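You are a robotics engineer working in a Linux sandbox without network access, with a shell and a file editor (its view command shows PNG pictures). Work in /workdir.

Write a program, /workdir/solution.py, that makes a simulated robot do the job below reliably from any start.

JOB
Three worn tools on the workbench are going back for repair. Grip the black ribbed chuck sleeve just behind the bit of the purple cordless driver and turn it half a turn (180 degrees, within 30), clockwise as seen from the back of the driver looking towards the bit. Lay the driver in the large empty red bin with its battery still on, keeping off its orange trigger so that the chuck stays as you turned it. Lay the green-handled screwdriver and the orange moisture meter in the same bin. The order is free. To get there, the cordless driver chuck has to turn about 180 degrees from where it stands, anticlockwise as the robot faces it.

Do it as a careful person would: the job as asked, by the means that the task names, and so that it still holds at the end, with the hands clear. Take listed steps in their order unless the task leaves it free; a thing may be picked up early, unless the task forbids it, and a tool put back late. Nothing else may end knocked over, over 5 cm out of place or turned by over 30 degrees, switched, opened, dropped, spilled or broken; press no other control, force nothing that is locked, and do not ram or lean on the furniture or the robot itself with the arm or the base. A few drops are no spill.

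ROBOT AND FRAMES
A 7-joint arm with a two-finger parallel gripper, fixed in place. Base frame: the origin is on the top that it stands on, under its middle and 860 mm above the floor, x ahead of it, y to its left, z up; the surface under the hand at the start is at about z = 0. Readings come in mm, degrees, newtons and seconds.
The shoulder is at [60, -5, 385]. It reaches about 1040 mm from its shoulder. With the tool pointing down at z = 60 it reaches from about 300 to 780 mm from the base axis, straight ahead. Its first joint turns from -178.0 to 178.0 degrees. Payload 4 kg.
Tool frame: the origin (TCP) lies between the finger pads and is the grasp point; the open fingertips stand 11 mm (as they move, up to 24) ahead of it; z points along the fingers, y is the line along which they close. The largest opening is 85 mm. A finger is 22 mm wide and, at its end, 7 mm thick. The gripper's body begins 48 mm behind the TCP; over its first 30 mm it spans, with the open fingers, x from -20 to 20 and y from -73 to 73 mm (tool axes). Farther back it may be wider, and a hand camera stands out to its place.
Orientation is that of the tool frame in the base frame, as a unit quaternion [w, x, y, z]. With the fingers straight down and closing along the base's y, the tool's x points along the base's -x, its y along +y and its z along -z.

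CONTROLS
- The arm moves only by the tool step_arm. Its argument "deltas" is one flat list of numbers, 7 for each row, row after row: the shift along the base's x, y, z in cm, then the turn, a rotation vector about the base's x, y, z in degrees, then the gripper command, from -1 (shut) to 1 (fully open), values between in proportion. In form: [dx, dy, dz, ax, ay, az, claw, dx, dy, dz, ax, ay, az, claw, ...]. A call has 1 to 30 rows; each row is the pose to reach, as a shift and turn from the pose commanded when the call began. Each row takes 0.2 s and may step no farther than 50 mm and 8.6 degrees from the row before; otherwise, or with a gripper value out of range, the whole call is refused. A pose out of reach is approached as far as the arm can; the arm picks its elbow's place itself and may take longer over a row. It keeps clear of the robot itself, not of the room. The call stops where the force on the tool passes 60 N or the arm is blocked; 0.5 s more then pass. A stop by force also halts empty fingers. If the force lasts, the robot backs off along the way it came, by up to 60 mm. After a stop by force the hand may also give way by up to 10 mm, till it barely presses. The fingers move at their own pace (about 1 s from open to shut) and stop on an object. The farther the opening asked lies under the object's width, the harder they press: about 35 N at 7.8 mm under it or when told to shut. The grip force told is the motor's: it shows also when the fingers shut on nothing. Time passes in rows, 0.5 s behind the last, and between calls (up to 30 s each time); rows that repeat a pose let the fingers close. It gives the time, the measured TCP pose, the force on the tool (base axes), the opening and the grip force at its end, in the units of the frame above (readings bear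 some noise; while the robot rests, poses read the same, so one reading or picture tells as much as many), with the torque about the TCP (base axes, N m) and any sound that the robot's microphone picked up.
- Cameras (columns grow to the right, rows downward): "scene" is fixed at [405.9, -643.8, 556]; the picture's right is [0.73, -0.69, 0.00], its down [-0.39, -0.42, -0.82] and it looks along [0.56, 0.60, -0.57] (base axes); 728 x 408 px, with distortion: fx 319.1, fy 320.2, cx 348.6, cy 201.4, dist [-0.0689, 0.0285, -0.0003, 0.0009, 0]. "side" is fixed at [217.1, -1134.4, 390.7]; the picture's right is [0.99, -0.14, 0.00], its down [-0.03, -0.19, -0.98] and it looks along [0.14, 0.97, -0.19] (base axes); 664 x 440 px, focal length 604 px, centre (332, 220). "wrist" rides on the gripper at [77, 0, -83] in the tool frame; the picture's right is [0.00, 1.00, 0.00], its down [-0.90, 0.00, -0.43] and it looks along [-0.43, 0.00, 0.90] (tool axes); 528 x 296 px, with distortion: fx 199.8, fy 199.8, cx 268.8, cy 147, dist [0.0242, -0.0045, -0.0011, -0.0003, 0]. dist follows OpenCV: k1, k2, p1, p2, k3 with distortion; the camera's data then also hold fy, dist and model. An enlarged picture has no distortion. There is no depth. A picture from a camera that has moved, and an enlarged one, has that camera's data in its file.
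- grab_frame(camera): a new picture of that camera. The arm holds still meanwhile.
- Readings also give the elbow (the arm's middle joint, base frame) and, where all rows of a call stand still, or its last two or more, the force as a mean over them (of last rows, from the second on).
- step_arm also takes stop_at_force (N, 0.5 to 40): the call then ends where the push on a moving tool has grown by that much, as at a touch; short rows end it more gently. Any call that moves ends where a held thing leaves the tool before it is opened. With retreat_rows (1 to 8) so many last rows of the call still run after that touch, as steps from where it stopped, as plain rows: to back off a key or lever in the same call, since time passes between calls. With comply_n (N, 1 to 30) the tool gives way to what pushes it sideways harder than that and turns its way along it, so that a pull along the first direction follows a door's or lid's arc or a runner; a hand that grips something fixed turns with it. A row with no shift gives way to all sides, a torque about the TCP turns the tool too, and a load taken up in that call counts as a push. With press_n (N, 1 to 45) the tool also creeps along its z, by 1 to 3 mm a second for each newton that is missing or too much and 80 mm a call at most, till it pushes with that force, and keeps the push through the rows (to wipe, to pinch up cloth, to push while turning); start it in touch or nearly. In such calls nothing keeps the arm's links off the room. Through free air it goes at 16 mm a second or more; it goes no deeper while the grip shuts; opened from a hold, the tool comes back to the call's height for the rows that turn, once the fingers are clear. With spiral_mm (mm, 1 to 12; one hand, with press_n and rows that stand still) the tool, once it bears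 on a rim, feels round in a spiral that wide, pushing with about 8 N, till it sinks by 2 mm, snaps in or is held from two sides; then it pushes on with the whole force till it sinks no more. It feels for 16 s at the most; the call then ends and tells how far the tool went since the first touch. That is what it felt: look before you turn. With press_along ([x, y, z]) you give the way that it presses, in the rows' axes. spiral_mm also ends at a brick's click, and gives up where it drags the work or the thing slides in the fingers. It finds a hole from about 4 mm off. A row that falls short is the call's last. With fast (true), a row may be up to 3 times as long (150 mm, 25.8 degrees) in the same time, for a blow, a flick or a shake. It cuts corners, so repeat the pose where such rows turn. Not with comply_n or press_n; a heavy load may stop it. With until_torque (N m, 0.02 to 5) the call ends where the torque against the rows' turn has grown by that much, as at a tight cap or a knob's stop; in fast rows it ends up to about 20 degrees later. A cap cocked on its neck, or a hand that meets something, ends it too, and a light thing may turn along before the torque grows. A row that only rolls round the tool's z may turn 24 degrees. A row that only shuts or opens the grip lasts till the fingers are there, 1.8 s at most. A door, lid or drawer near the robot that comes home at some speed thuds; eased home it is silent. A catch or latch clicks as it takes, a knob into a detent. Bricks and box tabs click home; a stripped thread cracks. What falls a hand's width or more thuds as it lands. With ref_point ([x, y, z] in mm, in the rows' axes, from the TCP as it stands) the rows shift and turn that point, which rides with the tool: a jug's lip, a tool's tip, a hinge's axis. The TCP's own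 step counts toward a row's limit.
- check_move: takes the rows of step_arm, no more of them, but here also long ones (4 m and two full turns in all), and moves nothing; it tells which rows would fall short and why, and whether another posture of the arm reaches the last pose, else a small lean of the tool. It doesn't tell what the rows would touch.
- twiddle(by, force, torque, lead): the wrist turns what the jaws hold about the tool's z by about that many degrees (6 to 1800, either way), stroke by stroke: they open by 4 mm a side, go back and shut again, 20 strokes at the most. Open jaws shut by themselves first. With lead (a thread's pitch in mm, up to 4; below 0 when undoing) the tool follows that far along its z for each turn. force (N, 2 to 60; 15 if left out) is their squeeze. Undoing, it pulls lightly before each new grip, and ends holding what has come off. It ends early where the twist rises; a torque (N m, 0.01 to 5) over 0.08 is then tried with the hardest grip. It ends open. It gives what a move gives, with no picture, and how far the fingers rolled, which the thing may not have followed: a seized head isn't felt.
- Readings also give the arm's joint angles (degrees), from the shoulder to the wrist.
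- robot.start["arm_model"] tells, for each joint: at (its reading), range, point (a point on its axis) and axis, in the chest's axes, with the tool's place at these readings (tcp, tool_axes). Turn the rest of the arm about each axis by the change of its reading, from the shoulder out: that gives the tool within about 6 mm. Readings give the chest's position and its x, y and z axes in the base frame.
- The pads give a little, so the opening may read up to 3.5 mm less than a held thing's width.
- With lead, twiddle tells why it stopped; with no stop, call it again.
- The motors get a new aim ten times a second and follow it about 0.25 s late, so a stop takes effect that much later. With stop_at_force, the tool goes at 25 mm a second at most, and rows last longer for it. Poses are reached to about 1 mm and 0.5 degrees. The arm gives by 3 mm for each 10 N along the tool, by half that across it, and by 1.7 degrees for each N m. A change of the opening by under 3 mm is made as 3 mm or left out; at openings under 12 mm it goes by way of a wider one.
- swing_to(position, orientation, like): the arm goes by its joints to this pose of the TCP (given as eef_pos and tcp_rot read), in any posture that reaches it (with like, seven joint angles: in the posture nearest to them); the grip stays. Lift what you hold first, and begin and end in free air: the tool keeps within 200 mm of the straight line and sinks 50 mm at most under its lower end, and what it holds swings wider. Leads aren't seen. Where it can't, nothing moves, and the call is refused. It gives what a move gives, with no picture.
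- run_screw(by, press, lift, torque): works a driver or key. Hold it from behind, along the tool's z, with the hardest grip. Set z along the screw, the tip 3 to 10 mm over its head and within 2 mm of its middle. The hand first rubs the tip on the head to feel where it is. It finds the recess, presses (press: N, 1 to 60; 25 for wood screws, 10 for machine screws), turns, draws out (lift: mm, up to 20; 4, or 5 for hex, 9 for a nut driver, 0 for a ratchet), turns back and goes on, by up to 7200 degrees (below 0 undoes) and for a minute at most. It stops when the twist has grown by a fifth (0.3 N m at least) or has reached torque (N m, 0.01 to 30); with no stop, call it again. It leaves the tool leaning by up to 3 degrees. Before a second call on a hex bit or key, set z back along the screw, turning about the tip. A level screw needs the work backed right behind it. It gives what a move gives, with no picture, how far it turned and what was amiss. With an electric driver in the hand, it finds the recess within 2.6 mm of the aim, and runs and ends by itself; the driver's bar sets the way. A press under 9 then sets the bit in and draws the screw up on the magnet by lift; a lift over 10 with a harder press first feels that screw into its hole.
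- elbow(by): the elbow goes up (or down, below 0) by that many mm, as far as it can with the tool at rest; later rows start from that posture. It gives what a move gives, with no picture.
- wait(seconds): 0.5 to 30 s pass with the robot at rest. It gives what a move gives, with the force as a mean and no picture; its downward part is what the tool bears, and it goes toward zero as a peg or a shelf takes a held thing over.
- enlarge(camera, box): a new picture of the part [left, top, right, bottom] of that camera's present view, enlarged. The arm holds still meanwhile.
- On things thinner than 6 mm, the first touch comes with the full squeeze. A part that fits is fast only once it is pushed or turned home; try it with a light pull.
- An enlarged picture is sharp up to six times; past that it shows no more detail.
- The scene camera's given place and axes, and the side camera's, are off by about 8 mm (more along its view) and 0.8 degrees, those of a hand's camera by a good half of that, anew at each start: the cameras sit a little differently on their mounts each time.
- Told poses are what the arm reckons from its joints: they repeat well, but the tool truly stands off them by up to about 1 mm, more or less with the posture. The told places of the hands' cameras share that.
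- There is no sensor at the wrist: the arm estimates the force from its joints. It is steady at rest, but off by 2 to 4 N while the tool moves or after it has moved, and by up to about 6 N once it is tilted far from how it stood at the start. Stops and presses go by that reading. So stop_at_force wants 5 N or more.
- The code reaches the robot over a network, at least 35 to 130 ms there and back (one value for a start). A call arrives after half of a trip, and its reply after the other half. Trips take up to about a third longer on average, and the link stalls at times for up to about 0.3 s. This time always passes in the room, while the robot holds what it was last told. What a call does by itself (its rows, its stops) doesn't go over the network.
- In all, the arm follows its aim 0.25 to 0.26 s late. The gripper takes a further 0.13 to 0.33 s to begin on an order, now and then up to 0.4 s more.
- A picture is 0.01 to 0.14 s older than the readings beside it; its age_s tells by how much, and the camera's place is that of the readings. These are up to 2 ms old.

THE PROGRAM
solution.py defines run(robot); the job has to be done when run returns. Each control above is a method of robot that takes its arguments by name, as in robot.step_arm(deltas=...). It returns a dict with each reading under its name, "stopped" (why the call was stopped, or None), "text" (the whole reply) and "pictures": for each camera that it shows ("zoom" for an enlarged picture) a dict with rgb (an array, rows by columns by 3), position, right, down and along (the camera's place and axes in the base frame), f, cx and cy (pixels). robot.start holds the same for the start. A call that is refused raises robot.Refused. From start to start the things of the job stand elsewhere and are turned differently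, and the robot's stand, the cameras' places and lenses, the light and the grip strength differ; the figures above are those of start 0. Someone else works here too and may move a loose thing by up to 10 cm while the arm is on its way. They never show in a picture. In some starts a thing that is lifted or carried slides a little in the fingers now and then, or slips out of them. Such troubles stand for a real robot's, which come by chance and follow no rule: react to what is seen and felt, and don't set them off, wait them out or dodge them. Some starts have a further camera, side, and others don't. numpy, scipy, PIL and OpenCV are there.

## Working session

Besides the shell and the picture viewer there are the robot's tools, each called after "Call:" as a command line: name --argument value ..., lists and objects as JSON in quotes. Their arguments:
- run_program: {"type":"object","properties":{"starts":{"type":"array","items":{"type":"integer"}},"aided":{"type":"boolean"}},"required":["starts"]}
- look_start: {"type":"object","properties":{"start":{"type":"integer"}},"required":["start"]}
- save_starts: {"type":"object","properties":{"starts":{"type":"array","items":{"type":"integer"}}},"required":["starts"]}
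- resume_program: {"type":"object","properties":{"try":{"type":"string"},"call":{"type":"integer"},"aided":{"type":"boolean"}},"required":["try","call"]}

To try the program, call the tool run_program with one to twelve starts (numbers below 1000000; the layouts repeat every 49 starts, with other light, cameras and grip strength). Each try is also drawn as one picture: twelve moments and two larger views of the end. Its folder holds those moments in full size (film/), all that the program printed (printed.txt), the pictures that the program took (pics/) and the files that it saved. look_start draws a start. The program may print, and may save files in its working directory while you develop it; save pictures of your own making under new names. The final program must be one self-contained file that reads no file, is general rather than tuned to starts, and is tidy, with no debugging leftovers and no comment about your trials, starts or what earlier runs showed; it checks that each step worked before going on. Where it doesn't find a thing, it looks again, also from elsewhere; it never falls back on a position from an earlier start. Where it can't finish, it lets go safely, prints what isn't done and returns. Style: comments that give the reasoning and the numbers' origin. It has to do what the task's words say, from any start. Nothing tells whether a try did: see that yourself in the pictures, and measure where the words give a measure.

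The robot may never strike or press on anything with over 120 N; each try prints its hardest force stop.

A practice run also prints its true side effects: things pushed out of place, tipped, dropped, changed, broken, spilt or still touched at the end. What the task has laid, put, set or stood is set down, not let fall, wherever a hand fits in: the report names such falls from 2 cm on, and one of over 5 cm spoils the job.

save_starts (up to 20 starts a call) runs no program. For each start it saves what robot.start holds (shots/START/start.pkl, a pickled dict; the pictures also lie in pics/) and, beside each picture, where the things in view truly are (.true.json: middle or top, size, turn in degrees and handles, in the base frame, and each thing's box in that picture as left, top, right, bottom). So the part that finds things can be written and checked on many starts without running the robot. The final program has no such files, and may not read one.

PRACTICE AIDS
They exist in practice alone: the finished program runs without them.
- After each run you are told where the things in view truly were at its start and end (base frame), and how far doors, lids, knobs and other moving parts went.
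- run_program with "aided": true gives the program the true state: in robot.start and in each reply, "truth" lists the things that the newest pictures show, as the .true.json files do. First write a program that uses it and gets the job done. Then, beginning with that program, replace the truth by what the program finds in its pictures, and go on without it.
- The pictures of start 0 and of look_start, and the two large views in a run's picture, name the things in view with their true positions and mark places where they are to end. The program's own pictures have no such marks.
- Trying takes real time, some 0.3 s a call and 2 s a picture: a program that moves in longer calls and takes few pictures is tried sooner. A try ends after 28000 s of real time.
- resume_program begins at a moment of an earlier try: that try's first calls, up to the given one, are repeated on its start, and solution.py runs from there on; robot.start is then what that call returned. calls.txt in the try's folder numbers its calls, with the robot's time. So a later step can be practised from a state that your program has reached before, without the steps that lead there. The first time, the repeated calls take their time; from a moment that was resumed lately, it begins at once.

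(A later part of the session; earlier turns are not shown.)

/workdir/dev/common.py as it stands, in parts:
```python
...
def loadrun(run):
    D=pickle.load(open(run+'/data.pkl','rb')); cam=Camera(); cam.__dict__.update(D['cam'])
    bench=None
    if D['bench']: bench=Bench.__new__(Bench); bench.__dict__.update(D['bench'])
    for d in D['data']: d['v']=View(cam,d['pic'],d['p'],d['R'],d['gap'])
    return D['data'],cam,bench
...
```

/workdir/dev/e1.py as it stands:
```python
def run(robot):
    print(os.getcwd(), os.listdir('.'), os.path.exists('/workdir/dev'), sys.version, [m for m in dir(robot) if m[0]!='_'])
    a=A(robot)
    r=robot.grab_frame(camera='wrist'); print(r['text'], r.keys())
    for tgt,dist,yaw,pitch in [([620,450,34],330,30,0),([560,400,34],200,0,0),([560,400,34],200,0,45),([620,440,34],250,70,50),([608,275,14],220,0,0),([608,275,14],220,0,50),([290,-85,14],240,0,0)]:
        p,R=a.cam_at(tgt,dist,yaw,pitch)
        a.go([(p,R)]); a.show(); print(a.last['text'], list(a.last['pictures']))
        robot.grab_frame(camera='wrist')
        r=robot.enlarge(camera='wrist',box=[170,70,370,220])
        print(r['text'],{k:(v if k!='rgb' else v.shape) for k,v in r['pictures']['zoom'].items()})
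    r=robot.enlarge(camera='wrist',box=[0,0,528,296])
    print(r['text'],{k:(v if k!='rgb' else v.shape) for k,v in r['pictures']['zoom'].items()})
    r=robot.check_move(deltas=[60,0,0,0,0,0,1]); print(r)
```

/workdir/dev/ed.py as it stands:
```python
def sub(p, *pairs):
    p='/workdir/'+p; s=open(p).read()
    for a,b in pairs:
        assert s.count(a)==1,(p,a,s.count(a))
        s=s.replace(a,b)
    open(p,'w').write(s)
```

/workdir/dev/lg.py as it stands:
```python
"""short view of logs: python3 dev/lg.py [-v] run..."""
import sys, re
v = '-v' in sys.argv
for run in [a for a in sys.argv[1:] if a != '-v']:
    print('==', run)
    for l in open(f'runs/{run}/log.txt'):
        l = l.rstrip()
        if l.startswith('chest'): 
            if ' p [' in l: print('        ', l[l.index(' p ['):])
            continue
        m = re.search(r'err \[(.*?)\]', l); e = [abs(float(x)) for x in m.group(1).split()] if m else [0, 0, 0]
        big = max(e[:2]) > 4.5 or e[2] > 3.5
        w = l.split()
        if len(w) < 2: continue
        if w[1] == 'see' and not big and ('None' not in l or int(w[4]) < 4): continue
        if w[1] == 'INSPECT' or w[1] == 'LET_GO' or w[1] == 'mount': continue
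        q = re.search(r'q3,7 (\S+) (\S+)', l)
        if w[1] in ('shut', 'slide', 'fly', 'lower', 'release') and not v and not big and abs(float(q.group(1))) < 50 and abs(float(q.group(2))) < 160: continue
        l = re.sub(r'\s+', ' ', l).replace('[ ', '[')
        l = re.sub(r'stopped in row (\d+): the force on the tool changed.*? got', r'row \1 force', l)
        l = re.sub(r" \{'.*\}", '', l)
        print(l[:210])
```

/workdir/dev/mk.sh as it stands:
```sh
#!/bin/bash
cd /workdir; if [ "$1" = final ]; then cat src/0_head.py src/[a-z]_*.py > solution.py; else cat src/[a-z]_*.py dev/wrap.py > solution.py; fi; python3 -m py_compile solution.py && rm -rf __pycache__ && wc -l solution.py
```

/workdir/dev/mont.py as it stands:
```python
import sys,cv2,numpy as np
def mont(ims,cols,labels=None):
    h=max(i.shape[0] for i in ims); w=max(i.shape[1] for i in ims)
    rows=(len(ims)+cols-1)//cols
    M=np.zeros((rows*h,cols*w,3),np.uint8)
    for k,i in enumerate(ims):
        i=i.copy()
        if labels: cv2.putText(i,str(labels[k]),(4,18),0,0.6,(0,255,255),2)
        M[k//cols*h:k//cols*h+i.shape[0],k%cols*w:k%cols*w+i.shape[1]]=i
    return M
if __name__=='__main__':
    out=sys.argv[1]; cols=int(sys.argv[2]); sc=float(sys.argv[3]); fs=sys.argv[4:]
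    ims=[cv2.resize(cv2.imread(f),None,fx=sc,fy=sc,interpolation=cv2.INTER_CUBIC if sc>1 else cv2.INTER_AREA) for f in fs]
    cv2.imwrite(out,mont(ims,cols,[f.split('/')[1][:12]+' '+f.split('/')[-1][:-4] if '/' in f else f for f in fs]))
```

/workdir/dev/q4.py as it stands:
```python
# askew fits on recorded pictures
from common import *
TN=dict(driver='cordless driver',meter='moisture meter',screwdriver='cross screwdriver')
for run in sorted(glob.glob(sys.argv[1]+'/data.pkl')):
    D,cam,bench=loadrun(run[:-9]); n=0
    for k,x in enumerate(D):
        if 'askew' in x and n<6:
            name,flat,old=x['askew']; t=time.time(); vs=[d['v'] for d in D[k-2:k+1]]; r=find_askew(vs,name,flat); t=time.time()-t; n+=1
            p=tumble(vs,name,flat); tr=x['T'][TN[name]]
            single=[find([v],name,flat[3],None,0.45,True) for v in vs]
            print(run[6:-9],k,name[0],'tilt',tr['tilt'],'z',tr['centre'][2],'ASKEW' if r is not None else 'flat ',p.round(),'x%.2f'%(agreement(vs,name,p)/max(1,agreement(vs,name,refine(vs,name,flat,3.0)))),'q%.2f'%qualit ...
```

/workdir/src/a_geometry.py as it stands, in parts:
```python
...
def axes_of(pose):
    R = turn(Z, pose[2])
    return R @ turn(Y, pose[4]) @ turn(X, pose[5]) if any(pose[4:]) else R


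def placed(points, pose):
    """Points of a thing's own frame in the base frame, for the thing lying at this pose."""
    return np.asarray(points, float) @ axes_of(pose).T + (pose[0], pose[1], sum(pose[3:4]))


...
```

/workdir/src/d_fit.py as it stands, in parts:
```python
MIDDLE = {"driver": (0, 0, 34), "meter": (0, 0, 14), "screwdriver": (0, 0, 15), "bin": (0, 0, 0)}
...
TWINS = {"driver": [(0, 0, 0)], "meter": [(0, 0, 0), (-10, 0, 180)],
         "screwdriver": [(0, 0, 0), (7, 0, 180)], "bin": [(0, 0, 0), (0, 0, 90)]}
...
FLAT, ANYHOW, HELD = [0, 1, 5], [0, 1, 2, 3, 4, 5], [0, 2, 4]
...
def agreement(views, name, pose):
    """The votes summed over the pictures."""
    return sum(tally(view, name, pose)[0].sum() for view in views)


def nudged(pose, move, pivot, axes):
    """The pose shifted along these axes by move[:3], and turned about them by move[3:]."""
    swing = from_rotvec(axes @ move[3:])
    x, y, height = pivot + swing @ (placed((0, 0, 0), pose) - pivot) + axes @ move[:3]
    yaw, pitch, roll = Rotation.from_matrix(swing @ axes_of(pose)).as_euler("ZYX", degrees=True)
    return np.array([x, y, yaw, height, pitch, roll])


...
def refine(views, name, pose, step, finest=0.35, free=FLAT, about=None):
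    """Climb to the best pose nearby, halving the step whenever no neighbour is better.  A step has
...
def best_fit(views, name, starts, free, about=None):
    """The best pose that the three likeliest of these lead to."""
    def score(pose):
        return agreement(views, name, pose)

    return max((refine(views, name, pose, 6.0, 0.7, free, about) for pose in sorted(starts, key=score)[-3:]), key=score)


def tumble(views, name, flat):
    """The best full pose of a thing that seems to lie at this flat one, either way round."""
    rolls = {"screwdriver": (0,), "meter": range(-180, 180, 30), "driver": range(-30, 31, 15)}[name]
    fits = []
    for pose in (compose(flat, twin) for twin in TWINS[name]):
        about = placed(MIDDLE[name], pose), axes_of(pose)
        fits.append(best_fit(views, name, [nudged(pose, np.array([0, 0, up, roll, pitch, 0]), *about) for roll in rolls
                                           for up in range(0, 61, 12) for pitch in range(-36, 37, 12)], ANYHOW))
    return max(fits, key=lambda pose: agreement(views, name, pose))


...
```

```bash
cd /workdir && python3 dev/lg.py 031_start6 031_start14 031_start15 031_start17 | cut -c1-190 | grep -v ' release \| slide \|EXAMINE\|SURVEY\|DRAG\|TURN_CH\|WORK' | awk '!($2=="see" && $5<4)' | head -90
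```

```text
== 031_start6
 118 CARRY #51 score 17 screwdriver spot [34 0] az 0 lean -13 open 54 way 1 to [478.2 59.5 122.9] target [787.5 -67.9 -132.9]
 169 see screwdriver pic 22 [785.7 -71.6 -135.8] err [2.8 0.7 -3.8] z19 tilt0
 177 CARRY #75 score 20 meter spot [8 0] az 180 lean 0 open 76 way 1 to [403.3 364.3 -111. ] target [759.1 5.1 -159.2]
 193 stop: stopped in row 5: the held thing left the tool; the commanded pose is now the measured one p [404.4, 353.7, 91.9] F [0.0, 0.6, 0.7] q [21.9, 57.4, -40.7, 96.0, 50.1, 46.5, -17.6] 
 193 TROUBLE the arm stopped at [404. 354. 92.]: stopped in row 5: the held thing left the tool; the commanded pose is now the measured one
 223 ASKEW meter pic 30 None flat [401.9 352.4 -97. 0. ] true [403.0, 352.0, 14.0] tilt 0 [0.0, 28.0] 2s
 223 CARRY #105 score 21 meter spot [8 0] az 180 lean 0 open 76 way 1 to [401.9 352.4 -97. ] target [759.1 4.7 -159.2]
 232 TROUBLE the meter does not show under the hand as it should
 251 CARRY #121 score 0 meter spot [-10 0] az 0 lean 0 open 66 way 1 to [318.2 316.7 -100.2] target [755.3 3.3 20.8]
 302 stop: row 5 force p [746.9, 0.6, 33.3] F [-2.1, 0.1, 2.2] q [-9.4, 79.3, -32.8, 41.3, 35.6, 65.9, 6.6] gap 55.9
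 310 see screwdriver pic 37 [787. -70.7 -136.3] err [1.2 1.1 -4.3] z19 tilt0
 327 shut p [540.2 399.7 42.2] att [-179.8 -0.5 0.1] F [-0.5, -0.7, 2.9] gap 38.1 q3,7 -60 106 M [-0.42, 0.12, 0.16] err [1. 1.6 0.5] z34 tilt90
 443 CARRY #187 score 14 driver spot [0 -2] az 84 lean -12 open 72 way 6 to [522.5 382.9 179.6] target [620.1 -23.1 -0.2]
 455 see driver pic 44 [593.9 435.5 -179.6] err [-5. -0.6 1. ] z34 tilt90
 524 fly p [624.2 -22.5 147.5] att [83.5 -12. 0.1] F [-0.7, 0.2, -13.8] gap 44.0 q3,7 -50 44 M [-0.08, 0.09, 0.16] turned 180 true 180.5 err [-5.1 -1.5 0.5] z141 tilt90
 544 END turned 180.36959228736023 true 180.5 home [709.3 -23.7 -177.9] cpu 39
== 031_start14
 77 CARRY #38 score 22 screwdriver spot [15 0] az 0 lean 0 open 54 way 1 to [413.1 -59.2 8.4] target [413.1 -59.2 68.4]
 132 CARRY #62 score 21 meter spot [8 0] az 0 lean 0 open 76 way 1 to [554. 97.5 120. ] target [494. 247.5 120. ]
 150 stop: stopped in row 4: the held thing left the tool; the commanded pose is now the measured one p [550.7, 103.3, 113.6] F [0.7, -0.7, 1.3] q [-14.7, 57.8, -46.3, 93.4, 50.4, 52.1, 68.2
 150 TROUBLE the arm stopped at [551. 103. 114.]: stopped in row 4: the held thing left the tool; the commanded pose is now the measured one
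 178 ASKEW meter pic 28 None flat [555.1 100.1 113.4 0. ] true [557.0, 99.0, 14.0] tilt 0 [0.0, 28.0] 2s
 178 CARRY #92 score 21 meter spot [8 0] az 0 lean -13 open 76 way 1 to [555.1 100.1 113.4] target [495.1 250.1 113.4]
 252 CARRY #128 score 22 screwdriver spot [15 0] az 0 lean -13 open 54 way 1 to [412.8 -56.9 67.7] target [787.3 -74.5 -135. ]
 304 CARRY #151 score 22 meter spot [8 0] az 180 lean 13 open 76 way 1 to [493.8 252.1 113.8] target [761.1 -0.2 -161. ]
 322 SABOTAGE meter inset 13 [70.7 -156.7 -24.8] z 127
 326 TROUBLE the fingers are 0 mm apart, which is not the meter
 334 see meter pic 44 [601.2 49.1 -39.7] err [13.8 -8. 41.3] z32 tilt90
 339 see meter pic 45 [594.2 53. 139.3] err [8.9 -14.3 -139.7] z32 tilt90
 352 ASKEW meter pic 48 [595.9 51.4 141.3 37.7 -5.8 127.6] flat [594.2 53. 139.3 4. ] true [607.0, 64.0, 32.0] tilt 90 [4.0, 60.0] 2s
 352 RIGHT #183 score -12 meter spot [8 22] az 0 lean -38 open 37 way 1 to [600. 63.5 141.3 -5.4 -5.8 37.6] target [760.3 0.9 -161. ]
 369 stop: row 2 force p [594.2, 112.8, 87.8] F [-1.3, -0.9, 2.7] q [15.1, 76.2, -41.2, 70.5, 77.9, 93.0, 81.6] gap 36.7
 370 stop: row 2 force p [595.1, 112.3, 87.7] F [-2.1, -1.7, 4.2] q [15.1, 76.0, -40.8, 70.6, 77.7, 92.5, 81.5] gap 36.7
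 370 TROUBLE a finger met something beside the meter
 385 see meter pic 50 [597.6 53.6 138.7] err [8.4 -13.9 -140.3] z32 tilt90
 398 ASKEW meter pic 53 [606.6 45.9 -41.6 33.3 2.9 -98. ] flat [597.6 53.6 138.7 4. ] true [610.0, 64.0, 32.0] tilt 90 [4.0, 60.0] 2s
 398 RIGHT #209 score 27 meter spot [8 -22] az 180 lean 0 open 47 way 1 to [626.5 70.8 -41.6 1.6 2.9 -8. ] target [762.7 0.6 -161.3]
 414 shut p [625. 52.6 52.7] att [139. 3.1 7.9] F [0.6, -0.9, 2.0] gap 28.1 q3,7 -57 98 M [0.25, 0.21, 0.06] err [1.6 13.9 -0.3] z34 tilt82
 416 stop: stopped in row 6: the held thing left the tool; the commanded pose is now the measured one p [625.4, 52.1, 93.9] F [-0.5, -0.8, 0.5] q [-16.3, 73.6, -57.7, 67.2, 58.7, 77.0, 98.9]
 416 TROUBLE the arm stopped at [625. 52. 94.]: stopped in row 6: the held thing left the tool; the commanded pose is now the measured one
 433 see meter pic 55 [603.6 38.7 -42.3] err [19.4 -7.6 38.7] z32 tilt90
 446 ASKEW meter pic 58 [595.3 45.7 139. 38.7 -6.3 118.7] flat [603.6 38.7 -42.3 4. ] true [608.0, 59.0, 32.0] tilt 90 [4.0, 60.0] 2s
 446 RIGHT #236 score 11 meter spot [-10 22] az 0 lean 5 open 47 way 1 to [604.1 62.7 139. -2. -6.3 28.7] target [757.3 -0.8 19. ]
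 462 stop: stopped in row 1: the held thing left the tool; the commanded pose is now the measured one p [620.2, 55.0, 51.8] F [-3.2, 0.0, 1.4] q [2.8, 88.1, -44.5, 26.4, 50.5, 103.9, 117.7] 
 462 shut p [620.2 55. 51.8] att [142.7 12.1 28.5] F [-3.2, 0.0, 1.4] gap 28.1 q3,7 -44 118 M [-0.1, -0.31, 0.21] err [-8.1 14.3 175.7] z35 tilt62
 476 fly p [739.9 16.9 141.4] att [19.1 4.8 0.1] F [0.0, -1.3, -1.0] gap 28.1 q3,7 -30 4 M [0.07, 0.16, 0.09] err [-22.3 -1.1 -92.9] z121 tilt90
 483 stop: row 5 force p [740.3, 15.9, 58.2] F [-0.3, 0.3, -2.4] q [-9.9, 71.7, -27.8, 54.1, 30.1, 55.0, 3.4] gap 28.1
 483 lower p [740.3 15.9 58.2] att [19. 5.1 0.1] F [-0.3, 0.3, -2.4] gap 28.1 q3,7 -28 3 M [-0.06, 0.1, -0.05] err [-20.9 -2. -88.9] z38 tilt90
 489 see screwdriver pic 61 [784.3 -77. -136.8] err [-0.1 0.2 -3.8] z19 tilt0
 506 shut p [590.7 400.4 42. ] att [179.9 -0. 0.3] F [-2.6, -3.0, 0.7] gap 38.2 q3,7 -56 118 M [-0.04, -0.04, 0.09] err [1.7 0.3 0.3] z34 tilt90
 651 CARRY #300 score 14 driver spot [0 -2] az 84 lean -12 open 72 way 6 to [553.6 339.4 -179. ] target [616.4 -28.6 -0.4]
 734 fly p [620.9 -30.1 146.9] att [83.6 -11.9 -0. ] F [-1.6, -0.6, -17.3] gap 43.9 q3,7 -40 48 M [-0.11, 0.13, 0.17] turned 180 true 179.5 err [-5.7 -2.3 -0.4] z121 tilt90
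 734 SLID driver by 24 [0. -0.1] expected z 144 err [-5.4 0.4 -0.4] z121 tilt90
 734 see driver pic 69 [616.6 -25.6 -0.4] err [-5.4 0.4 -0.4] z121 tilt90
 734 see bin pic 69 [693.1 -22. 179.5] err [-1.5 -9.9 -2.5]
 741 lower p [621.5 -33.3 64.2] att [83.7 -11.9 -0.2] F [-5.4, -0.3, -6.3] gap 43.9 q3,7 -35 45 M [0.33, -0.05, 0.37] turned 180 true 171.8 err [-6.8 0.1 -0.4] z38 tilt90
 806 END turned 179.8350813700595 true 171.8 home [792. -0.9 -180. ] cpu 45
== 031_start15
 147 CARRY #59 score 24 screwdriver spot [15 0] az 180 lean 13 open 54 way 1 to [390.3 -38. -157.9] target [809.7 14.4 131. ]
 170 fly p [800.7 24.1 130.1] att [-48.1 13.2 0.3] F [1.7, 0.5, -2.0] gap 33.2 q3,7 55 -39 M [-0.11, 0.23, -0.07] err [3.6 0.4 -1.3] z116 tilt1
 177 lower p [802. 25.5 33.4] att [-48.5 12.8 -0.2] F [-0.5, -0.8, 1.3] gap 33.2 q3,7 55 -41 M [-0.02, 0.11, 0.12] err [4.3 0. 0.3] z19 tilt0
 193 CARRY #81 score 17 meter spot [8 0] az 0 lean 0 open 76 way 1 to [396.7 352.9 89.7] target [695.6 58.1 -60. ]
 215 SABOTAGE meter inset 20 [128.9 127.7 -88.5] z 126
 220 TROUBLE the fingers are 0 mm apart, which is not the meter
 231 see meter pic 28 [624.1 150.8 -17.4] err [18.3 1.6 -2.4] z84 tilt0
 243 ASKEW meter pic 31 [605.5 156.9 -13.2 70.8 -2.5 8. ] flat [624.1 150.8 -17.4 4. ] true [606.0, 154.0, 84.0] tilt 0 [70.0, 98.0] 2s
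 243 RIGHT #114 score 15 meter spot [24 0] az 0 lean 0 open 76 way 1 to [605.5 156.9 -13.2 70.8 -2.5 8. ] target [695. 58.7 -60. ]
 255 shut p [626.8 147.7 96.5] att [-12.7 2.5 7.9] F [0.3, -0.6, 0.9] gap 58.8 q3,7 17 -1 M [-0.03, 0.01, 0.13] err [18.6 0.3 -3.4] z84 tilt0
 268 stop: row 6 force p [708.8, 42.0, 32.1] F [0.1, 0.8, 1.7] q [16.1, 72.6, 31.6, 57.0, -35.7, 58.6, -45.9] gap 56.0
 268 lower p [708.8 42. 32.1] att [-60.7 0.2 0.1] F [0.1, 0.8, 1.7] gap 56.0 q3,7 32 -46 M [-0.18, 0.0, 0.02] err [-0.9 -5. 1.1] z18 tilt0
 435 CARRY #177 score 21 driver spot [0 -2] az 264 lean 24 open 72 way 4 to [580.4 360.1 -203.4] target [680.2 -69.8 77. ]
 509 lower p [687.1 -73.1 50.8] att [-19.6 24.7 0.3] F [-7.6, 1.0, 10.6] gap 44.0 q3,7 13 18 M [-0.18, 0.23, 0.13] turned 180 true 178.2 err [1.2 7.2 0.4] z38 tilt90
 525 see bin pic 44 [695. -0.1 76. ] err [-4.8 -1.2 0. ]
 611 END turned 180.37116308942922 true 178.2 home [891. -5.2 76. ] cpu 37
== 031_start17
 130 CARRY #54 score 25 screwdriver spot [15 0] az 0 lean 0 open 54 way 1 to [383.2 103.9 -93.9] target [786.8 22.2 146.2]
 146 stop: stopped in row 10: the held thing left the tool; the commanded pose is now the measured one p [423.2, 91.1, 121.9] F [-0.7, -1.0, -0.2] q [2.4, 38.5, -16.0, 119.6, 23.8, 25.1, -10
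 146 TROUBLE the arm stopped at [423. 91. 122.]: stopped in row 10: the held thing left the tool; the commanded pose is now the measured one
 170 ASKEW screwdriver pic 26 None flat [412.2 129.1 -72.1 0. ] true [431.0, 76.0, 15.0] tilt 0 [0.0, 31.0] 1s
 170 CARRY #84 score 25 screwdriver spot [15 0] az 0 lean 0 open 54 way 1 to [412.2 129.1 -72.1] target [786.4 22.2 146.2]
 187 stop: stopped in row 6: the held thing left the tool; the commanded pose is now the measured one p [416.8, 115.8, 118.2] F [1.0, -0.9, 0.6] q [7.1, 38.8, -15.0, 120.1, 24.1, 23.8, -112.
 187 TROUBLE the arm stopped at [417. 116. 118.]: stopped in row 6: the held thing left the tool; the commanded pose is now the measured one
 211 ASKEW screwdriver pic 33 None flat [405. 143.2 -67. 0. ] true [427.0, 92.0, 15.0] tilt 0 [0.0, 31.0] 1s
 211 CARRY #114 score 25 screwdriver spot [15 0] az 180 lean 0 open 54 way 1 to [405. 143.2 -67. ] target [786.4 22.2 146.2]
 246 fly p [774.3 30.2 129.1] att [-32.5 0.1 0.1] F [-0.1, -0.4, -0.8] gap 31.9 q3,7 33 -27 M [0.03, -0.01, -0.06] err [4.6 1. -1.6] z117 tilt4
 246 see screwdriver pic 36 [785.5 20.6 147.5] err [5. 2.5 -0.5] z117 tilt4
 253 lower p [776.3 32. 31.3] att [-33.8 -0.2 -0.2] F [-1.3, -2.2, 3.2] gap 31.9 q3,7 32 -29 M [0.42, 0.07, -0.04] err [5.8 1.6 0.2] z20 tilt5
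 267 CARRY #139 score 17 meter spot [8 0] az 0 lean 0 open 76 way 1 to [541.7 307.6 1.1] target [663. 34.4 -44.8]
 285 SABOTAGE meter inset 13 [135.9 45.3 -123.8] z 127
```

```bash
cd /workdir && cat > dev/q6.py <<'EOF'
from common import *
for run,ks in (('031_start14',(48,53,58)),('031_start15',(31,)),('030_start6',(69,))):
  D,cam,bench=loadrun('runs/'+run)
  for k in ks:
    name,flat,old=D[k]['askew']; vs=[d['v'] for d in D[k-2:k+1]]; print(run,k,'old',old.round(),agreement(vs,name,old).round(), D[k]['T']['moisture meter']['centre'])
    res=[]; t=time.time()
    for pose in (compose(flat, twin) for twin in TWINS[name]):
        about = placed(MIDDLE[name], pose), axes_of(pose)
        for roll in range(-180,180,30):
            st=[nudged(pose, np.array([0, 0, up, roll, pitch, 0]), *about) for up in range(0, 61, 12) for pitch in range(-36, 37, 12)]
            p=refine(vs,name,max(st,key=lambda p:agreement(vs,name,p)),6.0,0.7,ANYHOW); res.append((agreement(vs,name,p),roll,p))
    for a,roll,p in sorted(res,key=lambda r:-r[0])[:4]: print('   ',round(a),roll,p.round(),placed(MIDDLE[name],p).round())
    print('%.0fs'%(time.time()-t))
EOF
python3 dev/q6.py
```

```text
031_start14 48 old [596.  51. 141.  38.  -6. 128.] 5314.0 [607.0, 64.0, 32.0]
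    7733 -90 [615.  76. 139.  31.  -0. -94.] [606.  66.  30.]
    7607 0 [614.  76. 140.  30.  -2. -90.] [605.  66.  30.]
    7566 -30 [615.  76. 140.  29.  -3. -90.] [606.  65.  29.]
    7556 -60 [614.  76. 140.  30.  -1. -89.] [605.  65.  31.]
8s
031_start14 53 old [607.  46. -42.  33.   3. -98.] 6679.0 [610.0, 64.0, 32.0]
    7749 -90 [618.  76. 139.  33.  -2. -94.] [609.  66.  32.]
    7617 -30 [617.  75. 140.  30.  -0. -88.] [608.  65.  30.]
    7547 -60 [617.  76. 139.  31.  -3. -88.] [608.  65.  32.]
    7281 0 [616.  75. 140.  28.  -1. -85.] [607.  65.  29.]
8s
031_start14 58 old [595.  46. 139.  39.  -6. 119.] 5435.0 [608.0, 59.0, 32.0]
    7927 -90 [618.  71. 137.  32.   1. -98.] [609.  61.  30.]
    7808 -60 [616.  70. 137.  31.  -2. -89.] [607.  60.  32.]
    7714 -30 [616.  70. 138.  28.   1. -88.] [607.  59.  28.]
    7281 60 [626.  63. -42.  31.   1.  91.] [616.  53.  31.]
8s
031_start15 31 old [605. 157. -13.  71.  -2.   8.] 11681.0 [606.0, 154.0, 84.0]
    11825 30 [606. 154. -14.  70.  -4.   2.] [605. 154.  84.]
    11223 -30 [606. 152. -14.  69.  -5.  -3.] [605. 153.  83.]
    6175 -180 [ 604.  150.  -14.   97.   -0. -163.] [605. 154.  84.]
    6085 -180 [594. 154. 165.  94.  -1. 173.] [594. 156.  81.]
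8s
030_start6 69 old [720.  37.  -3.  25.   8. -66.] 7577.0 [708.0, 51.0, 35.0]
    11933 -60 [ 709.   63.  178.   41.    0. -122.] [708.  51.  34.]
    11895 -30 [ 708.   63.  178.   41.    1. -120.] [708.  51.  34.]
    11894 -120 [ 708.   63.  178.   40.    1. -123.] [708.  52.  33.]
    11891 -90 [ 709.   63.  178.   40.    1. -122.] [708.  51.  33.]
7s
```

```bash
cd /workdir && cat > /tmp/e.py <<'EOF'
import sys; sys.path.insert(0,'/workdir/dev')
from ed import sub
sub('src/d_fit.py',
('''    """The best pose that the three likeliest of these lead to."""''','''    """The best pose that the two likeliest of these lead to."""'''),
('''sorted(starts, key=score)[-3:]), key=score)''','''sorted(starts, key=score)[-2:]), key=score)'''),
('''    fits = []
    for pose in (compose(flat, twin) for twin in TWINS[name]):
        about = placed(MIDDLE[name], pose), axes_of(pose)
        fits.append(best_fit(views, name, [nudged(pose, np.array([0, 0, up, roll, pitch, 0]), *about) for roll in rolls
                                           for up in range(0, 61, 12) for pitch in range(-36, 37, 12)], ANYHOW))
''','''    fits = []
    for twin, roll in itertools.product(TWINS[name], rolls):
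        pose = compose(flat, twin)
        starts = [nudged(pose, np.array([0, 0, up, roll, pitch, 0]), placed(MIDDLE[name], pose), axes_of(pose))
                  for up in range(0, 61, 12) for pitch in range(-36, 37, 12)]
        fits.append(best_fit(views, name, starts, ANYHOW))
'''),
('range(-180, 180, 30)','range(-180, 180, 45)'))
EOF
python3 /tmp/e.py; sed -i 's/; p=tumble.*//; s/            p=tumble(vs,name,flat); tr=/            p=r if r is not None else flat; tr=/; /single=\[/d; s/,\[None if s is None.*/)/' dev/q4.py; python3 dev/q4.py 'runs/03[01]*'; dev/mk.sh
```

```text
30_start12 25 s tilt 31 z 59.0 ASKEW [519. -85. 156.  73.  31.   0.] x6216.55 q0.69 1s
30_start12 30 s tilt 35 z 64.0 ASKEW [532. -81. 152.  80.  37.   0.] x6697.80 q0.69 1s
30_start12 40 s tilt 0 z 15.0 flat  [ 386. -128.  166.    0.    0.    0.] x1.00 q0.69 1s
30_start12 52 m tilt 0 z 14.0 flat  [503. 238.  32.   0.   0.   0.] x0.99 q0.65 8s
30_start12 69 d tilt 109 z 79.0 ASKEW [632. 160. 128.  42.   2.  19.] x2.88 q0.67 7s
30_start13 33 s tilt 25 z 54.0 ASKEW [540.  53. 179.  61.  22.   0.] x4275.19 q0.63 1s
30_start13 48 m tilt 0 z 14.0 flat  [ 432.  329. -117.    0.    0.    0.] x0.99 q0.62 8s
30_start13 64 d tilt 109 z 79.0 ASKEW [558. 171. -83.  40.  -0.  19.] x4.62 q0.65 6s
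30_start13 69 d tilt 109 z 79.0 ASKEW [558. 171. -82.  41.   1.  19.] x3.87 q0.65 5s
30_start13 74 d tilt 109 z 79.0 ASKEW [558. 170. -82.  41.  -1.  19.] x4.05 q0.66 5s
30_start13 79 d tilt 109 z 79.0 ASKEW [558. 171. -82.  41.  -1.  18.] x3.97 q0.65 6s
30_start6 25 s tilt 36 z 57.0 ASKEW [535.   8. 140.  79.  38.   0.] x24.52 q0.63 1s
30_start6 35 s tilt 43 z 16.0 flat  [492.  45. 118.   0.   0.   0.] x0.99 q0.64 1s
30_start6 46 s tilt 43 z 16.0 flat  [445.  -1.  75.   0.   0.   0.] x0.99 q0.67 1s
30_start6 53 s tilt 43 z 16.0 flat  [441.   5.  74.   0.   0.   0.] x0.99 q0.67 1s
30_start6 69 m tilt 123 z 35.0 ASKEW [ 709.   63.  178.   41.   -1. -123.] x3.37 q0.92 7s
30_start6 73 m tilt 123 z 35.0 ASKEW [ 709.   63.  178.   42.   -0. -122.] x3.36 q0.92 8s
30_start8 38 s tilt 22 z 15.0 flat  [ 507.  107. -135.    0.    0.    0.] x0.98 q0.64 1s
30_start8 50 m tilt 0 z 14.0 flat  [634. 214. -28.   0.   0.   0.] x0.99 q0.60 9s
30_start8 67 d tilt 109 z 79.0 ASKEW [523. 147. -99.  39.   0.  19.] x3.73 q0.63 6s
31_start14 28 m tilt 0 z 14.0 flat  [555. 100. 113.   0.   0.   0.] x0.99 q0.69 8s
31_start14 48 m tilt 90 z 32.0 ASKEW [615.  76. 139.  31.  -0. -94.] x7732.86 q0.75 10s
31_start14 53 m tilt 90 z 32.0 ASKEW [619.  77. 139.  30.  -1. -95.] x7815.95 q0.76 9s
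31_start14 58 m tilt 90 z 32.0 ASKEW [618.  71. 137.  32.   1. -98.] x7926.98 q0.76 9s
31_start15 31 m tilt 0 z 84.0 ASKEW [605. 157. -13.  71.  -2.   8.] x87.21 q0.50 8s
31_start17 26 s tilt 0 z 15.0 flat  [412. 129. -72.   0.   0.   0.] x0.99 q0.53 1s
31_start17 33 s tilt 0 z 15.0 flat  [405. 143. -67.   0.   0.   0.] x0.99 q0.53 1s
31_start17 45 m tilt 0 z 18.0 flat  [611.  33. -20.   4.   0.   0.] x0.98 q0.66 8s
31_start6 30 m tilt 0 z 14.0 flat  [402. 352. -97.   0.   0.   0.] x1.00 q0.71 8s
2088 solution.py
```

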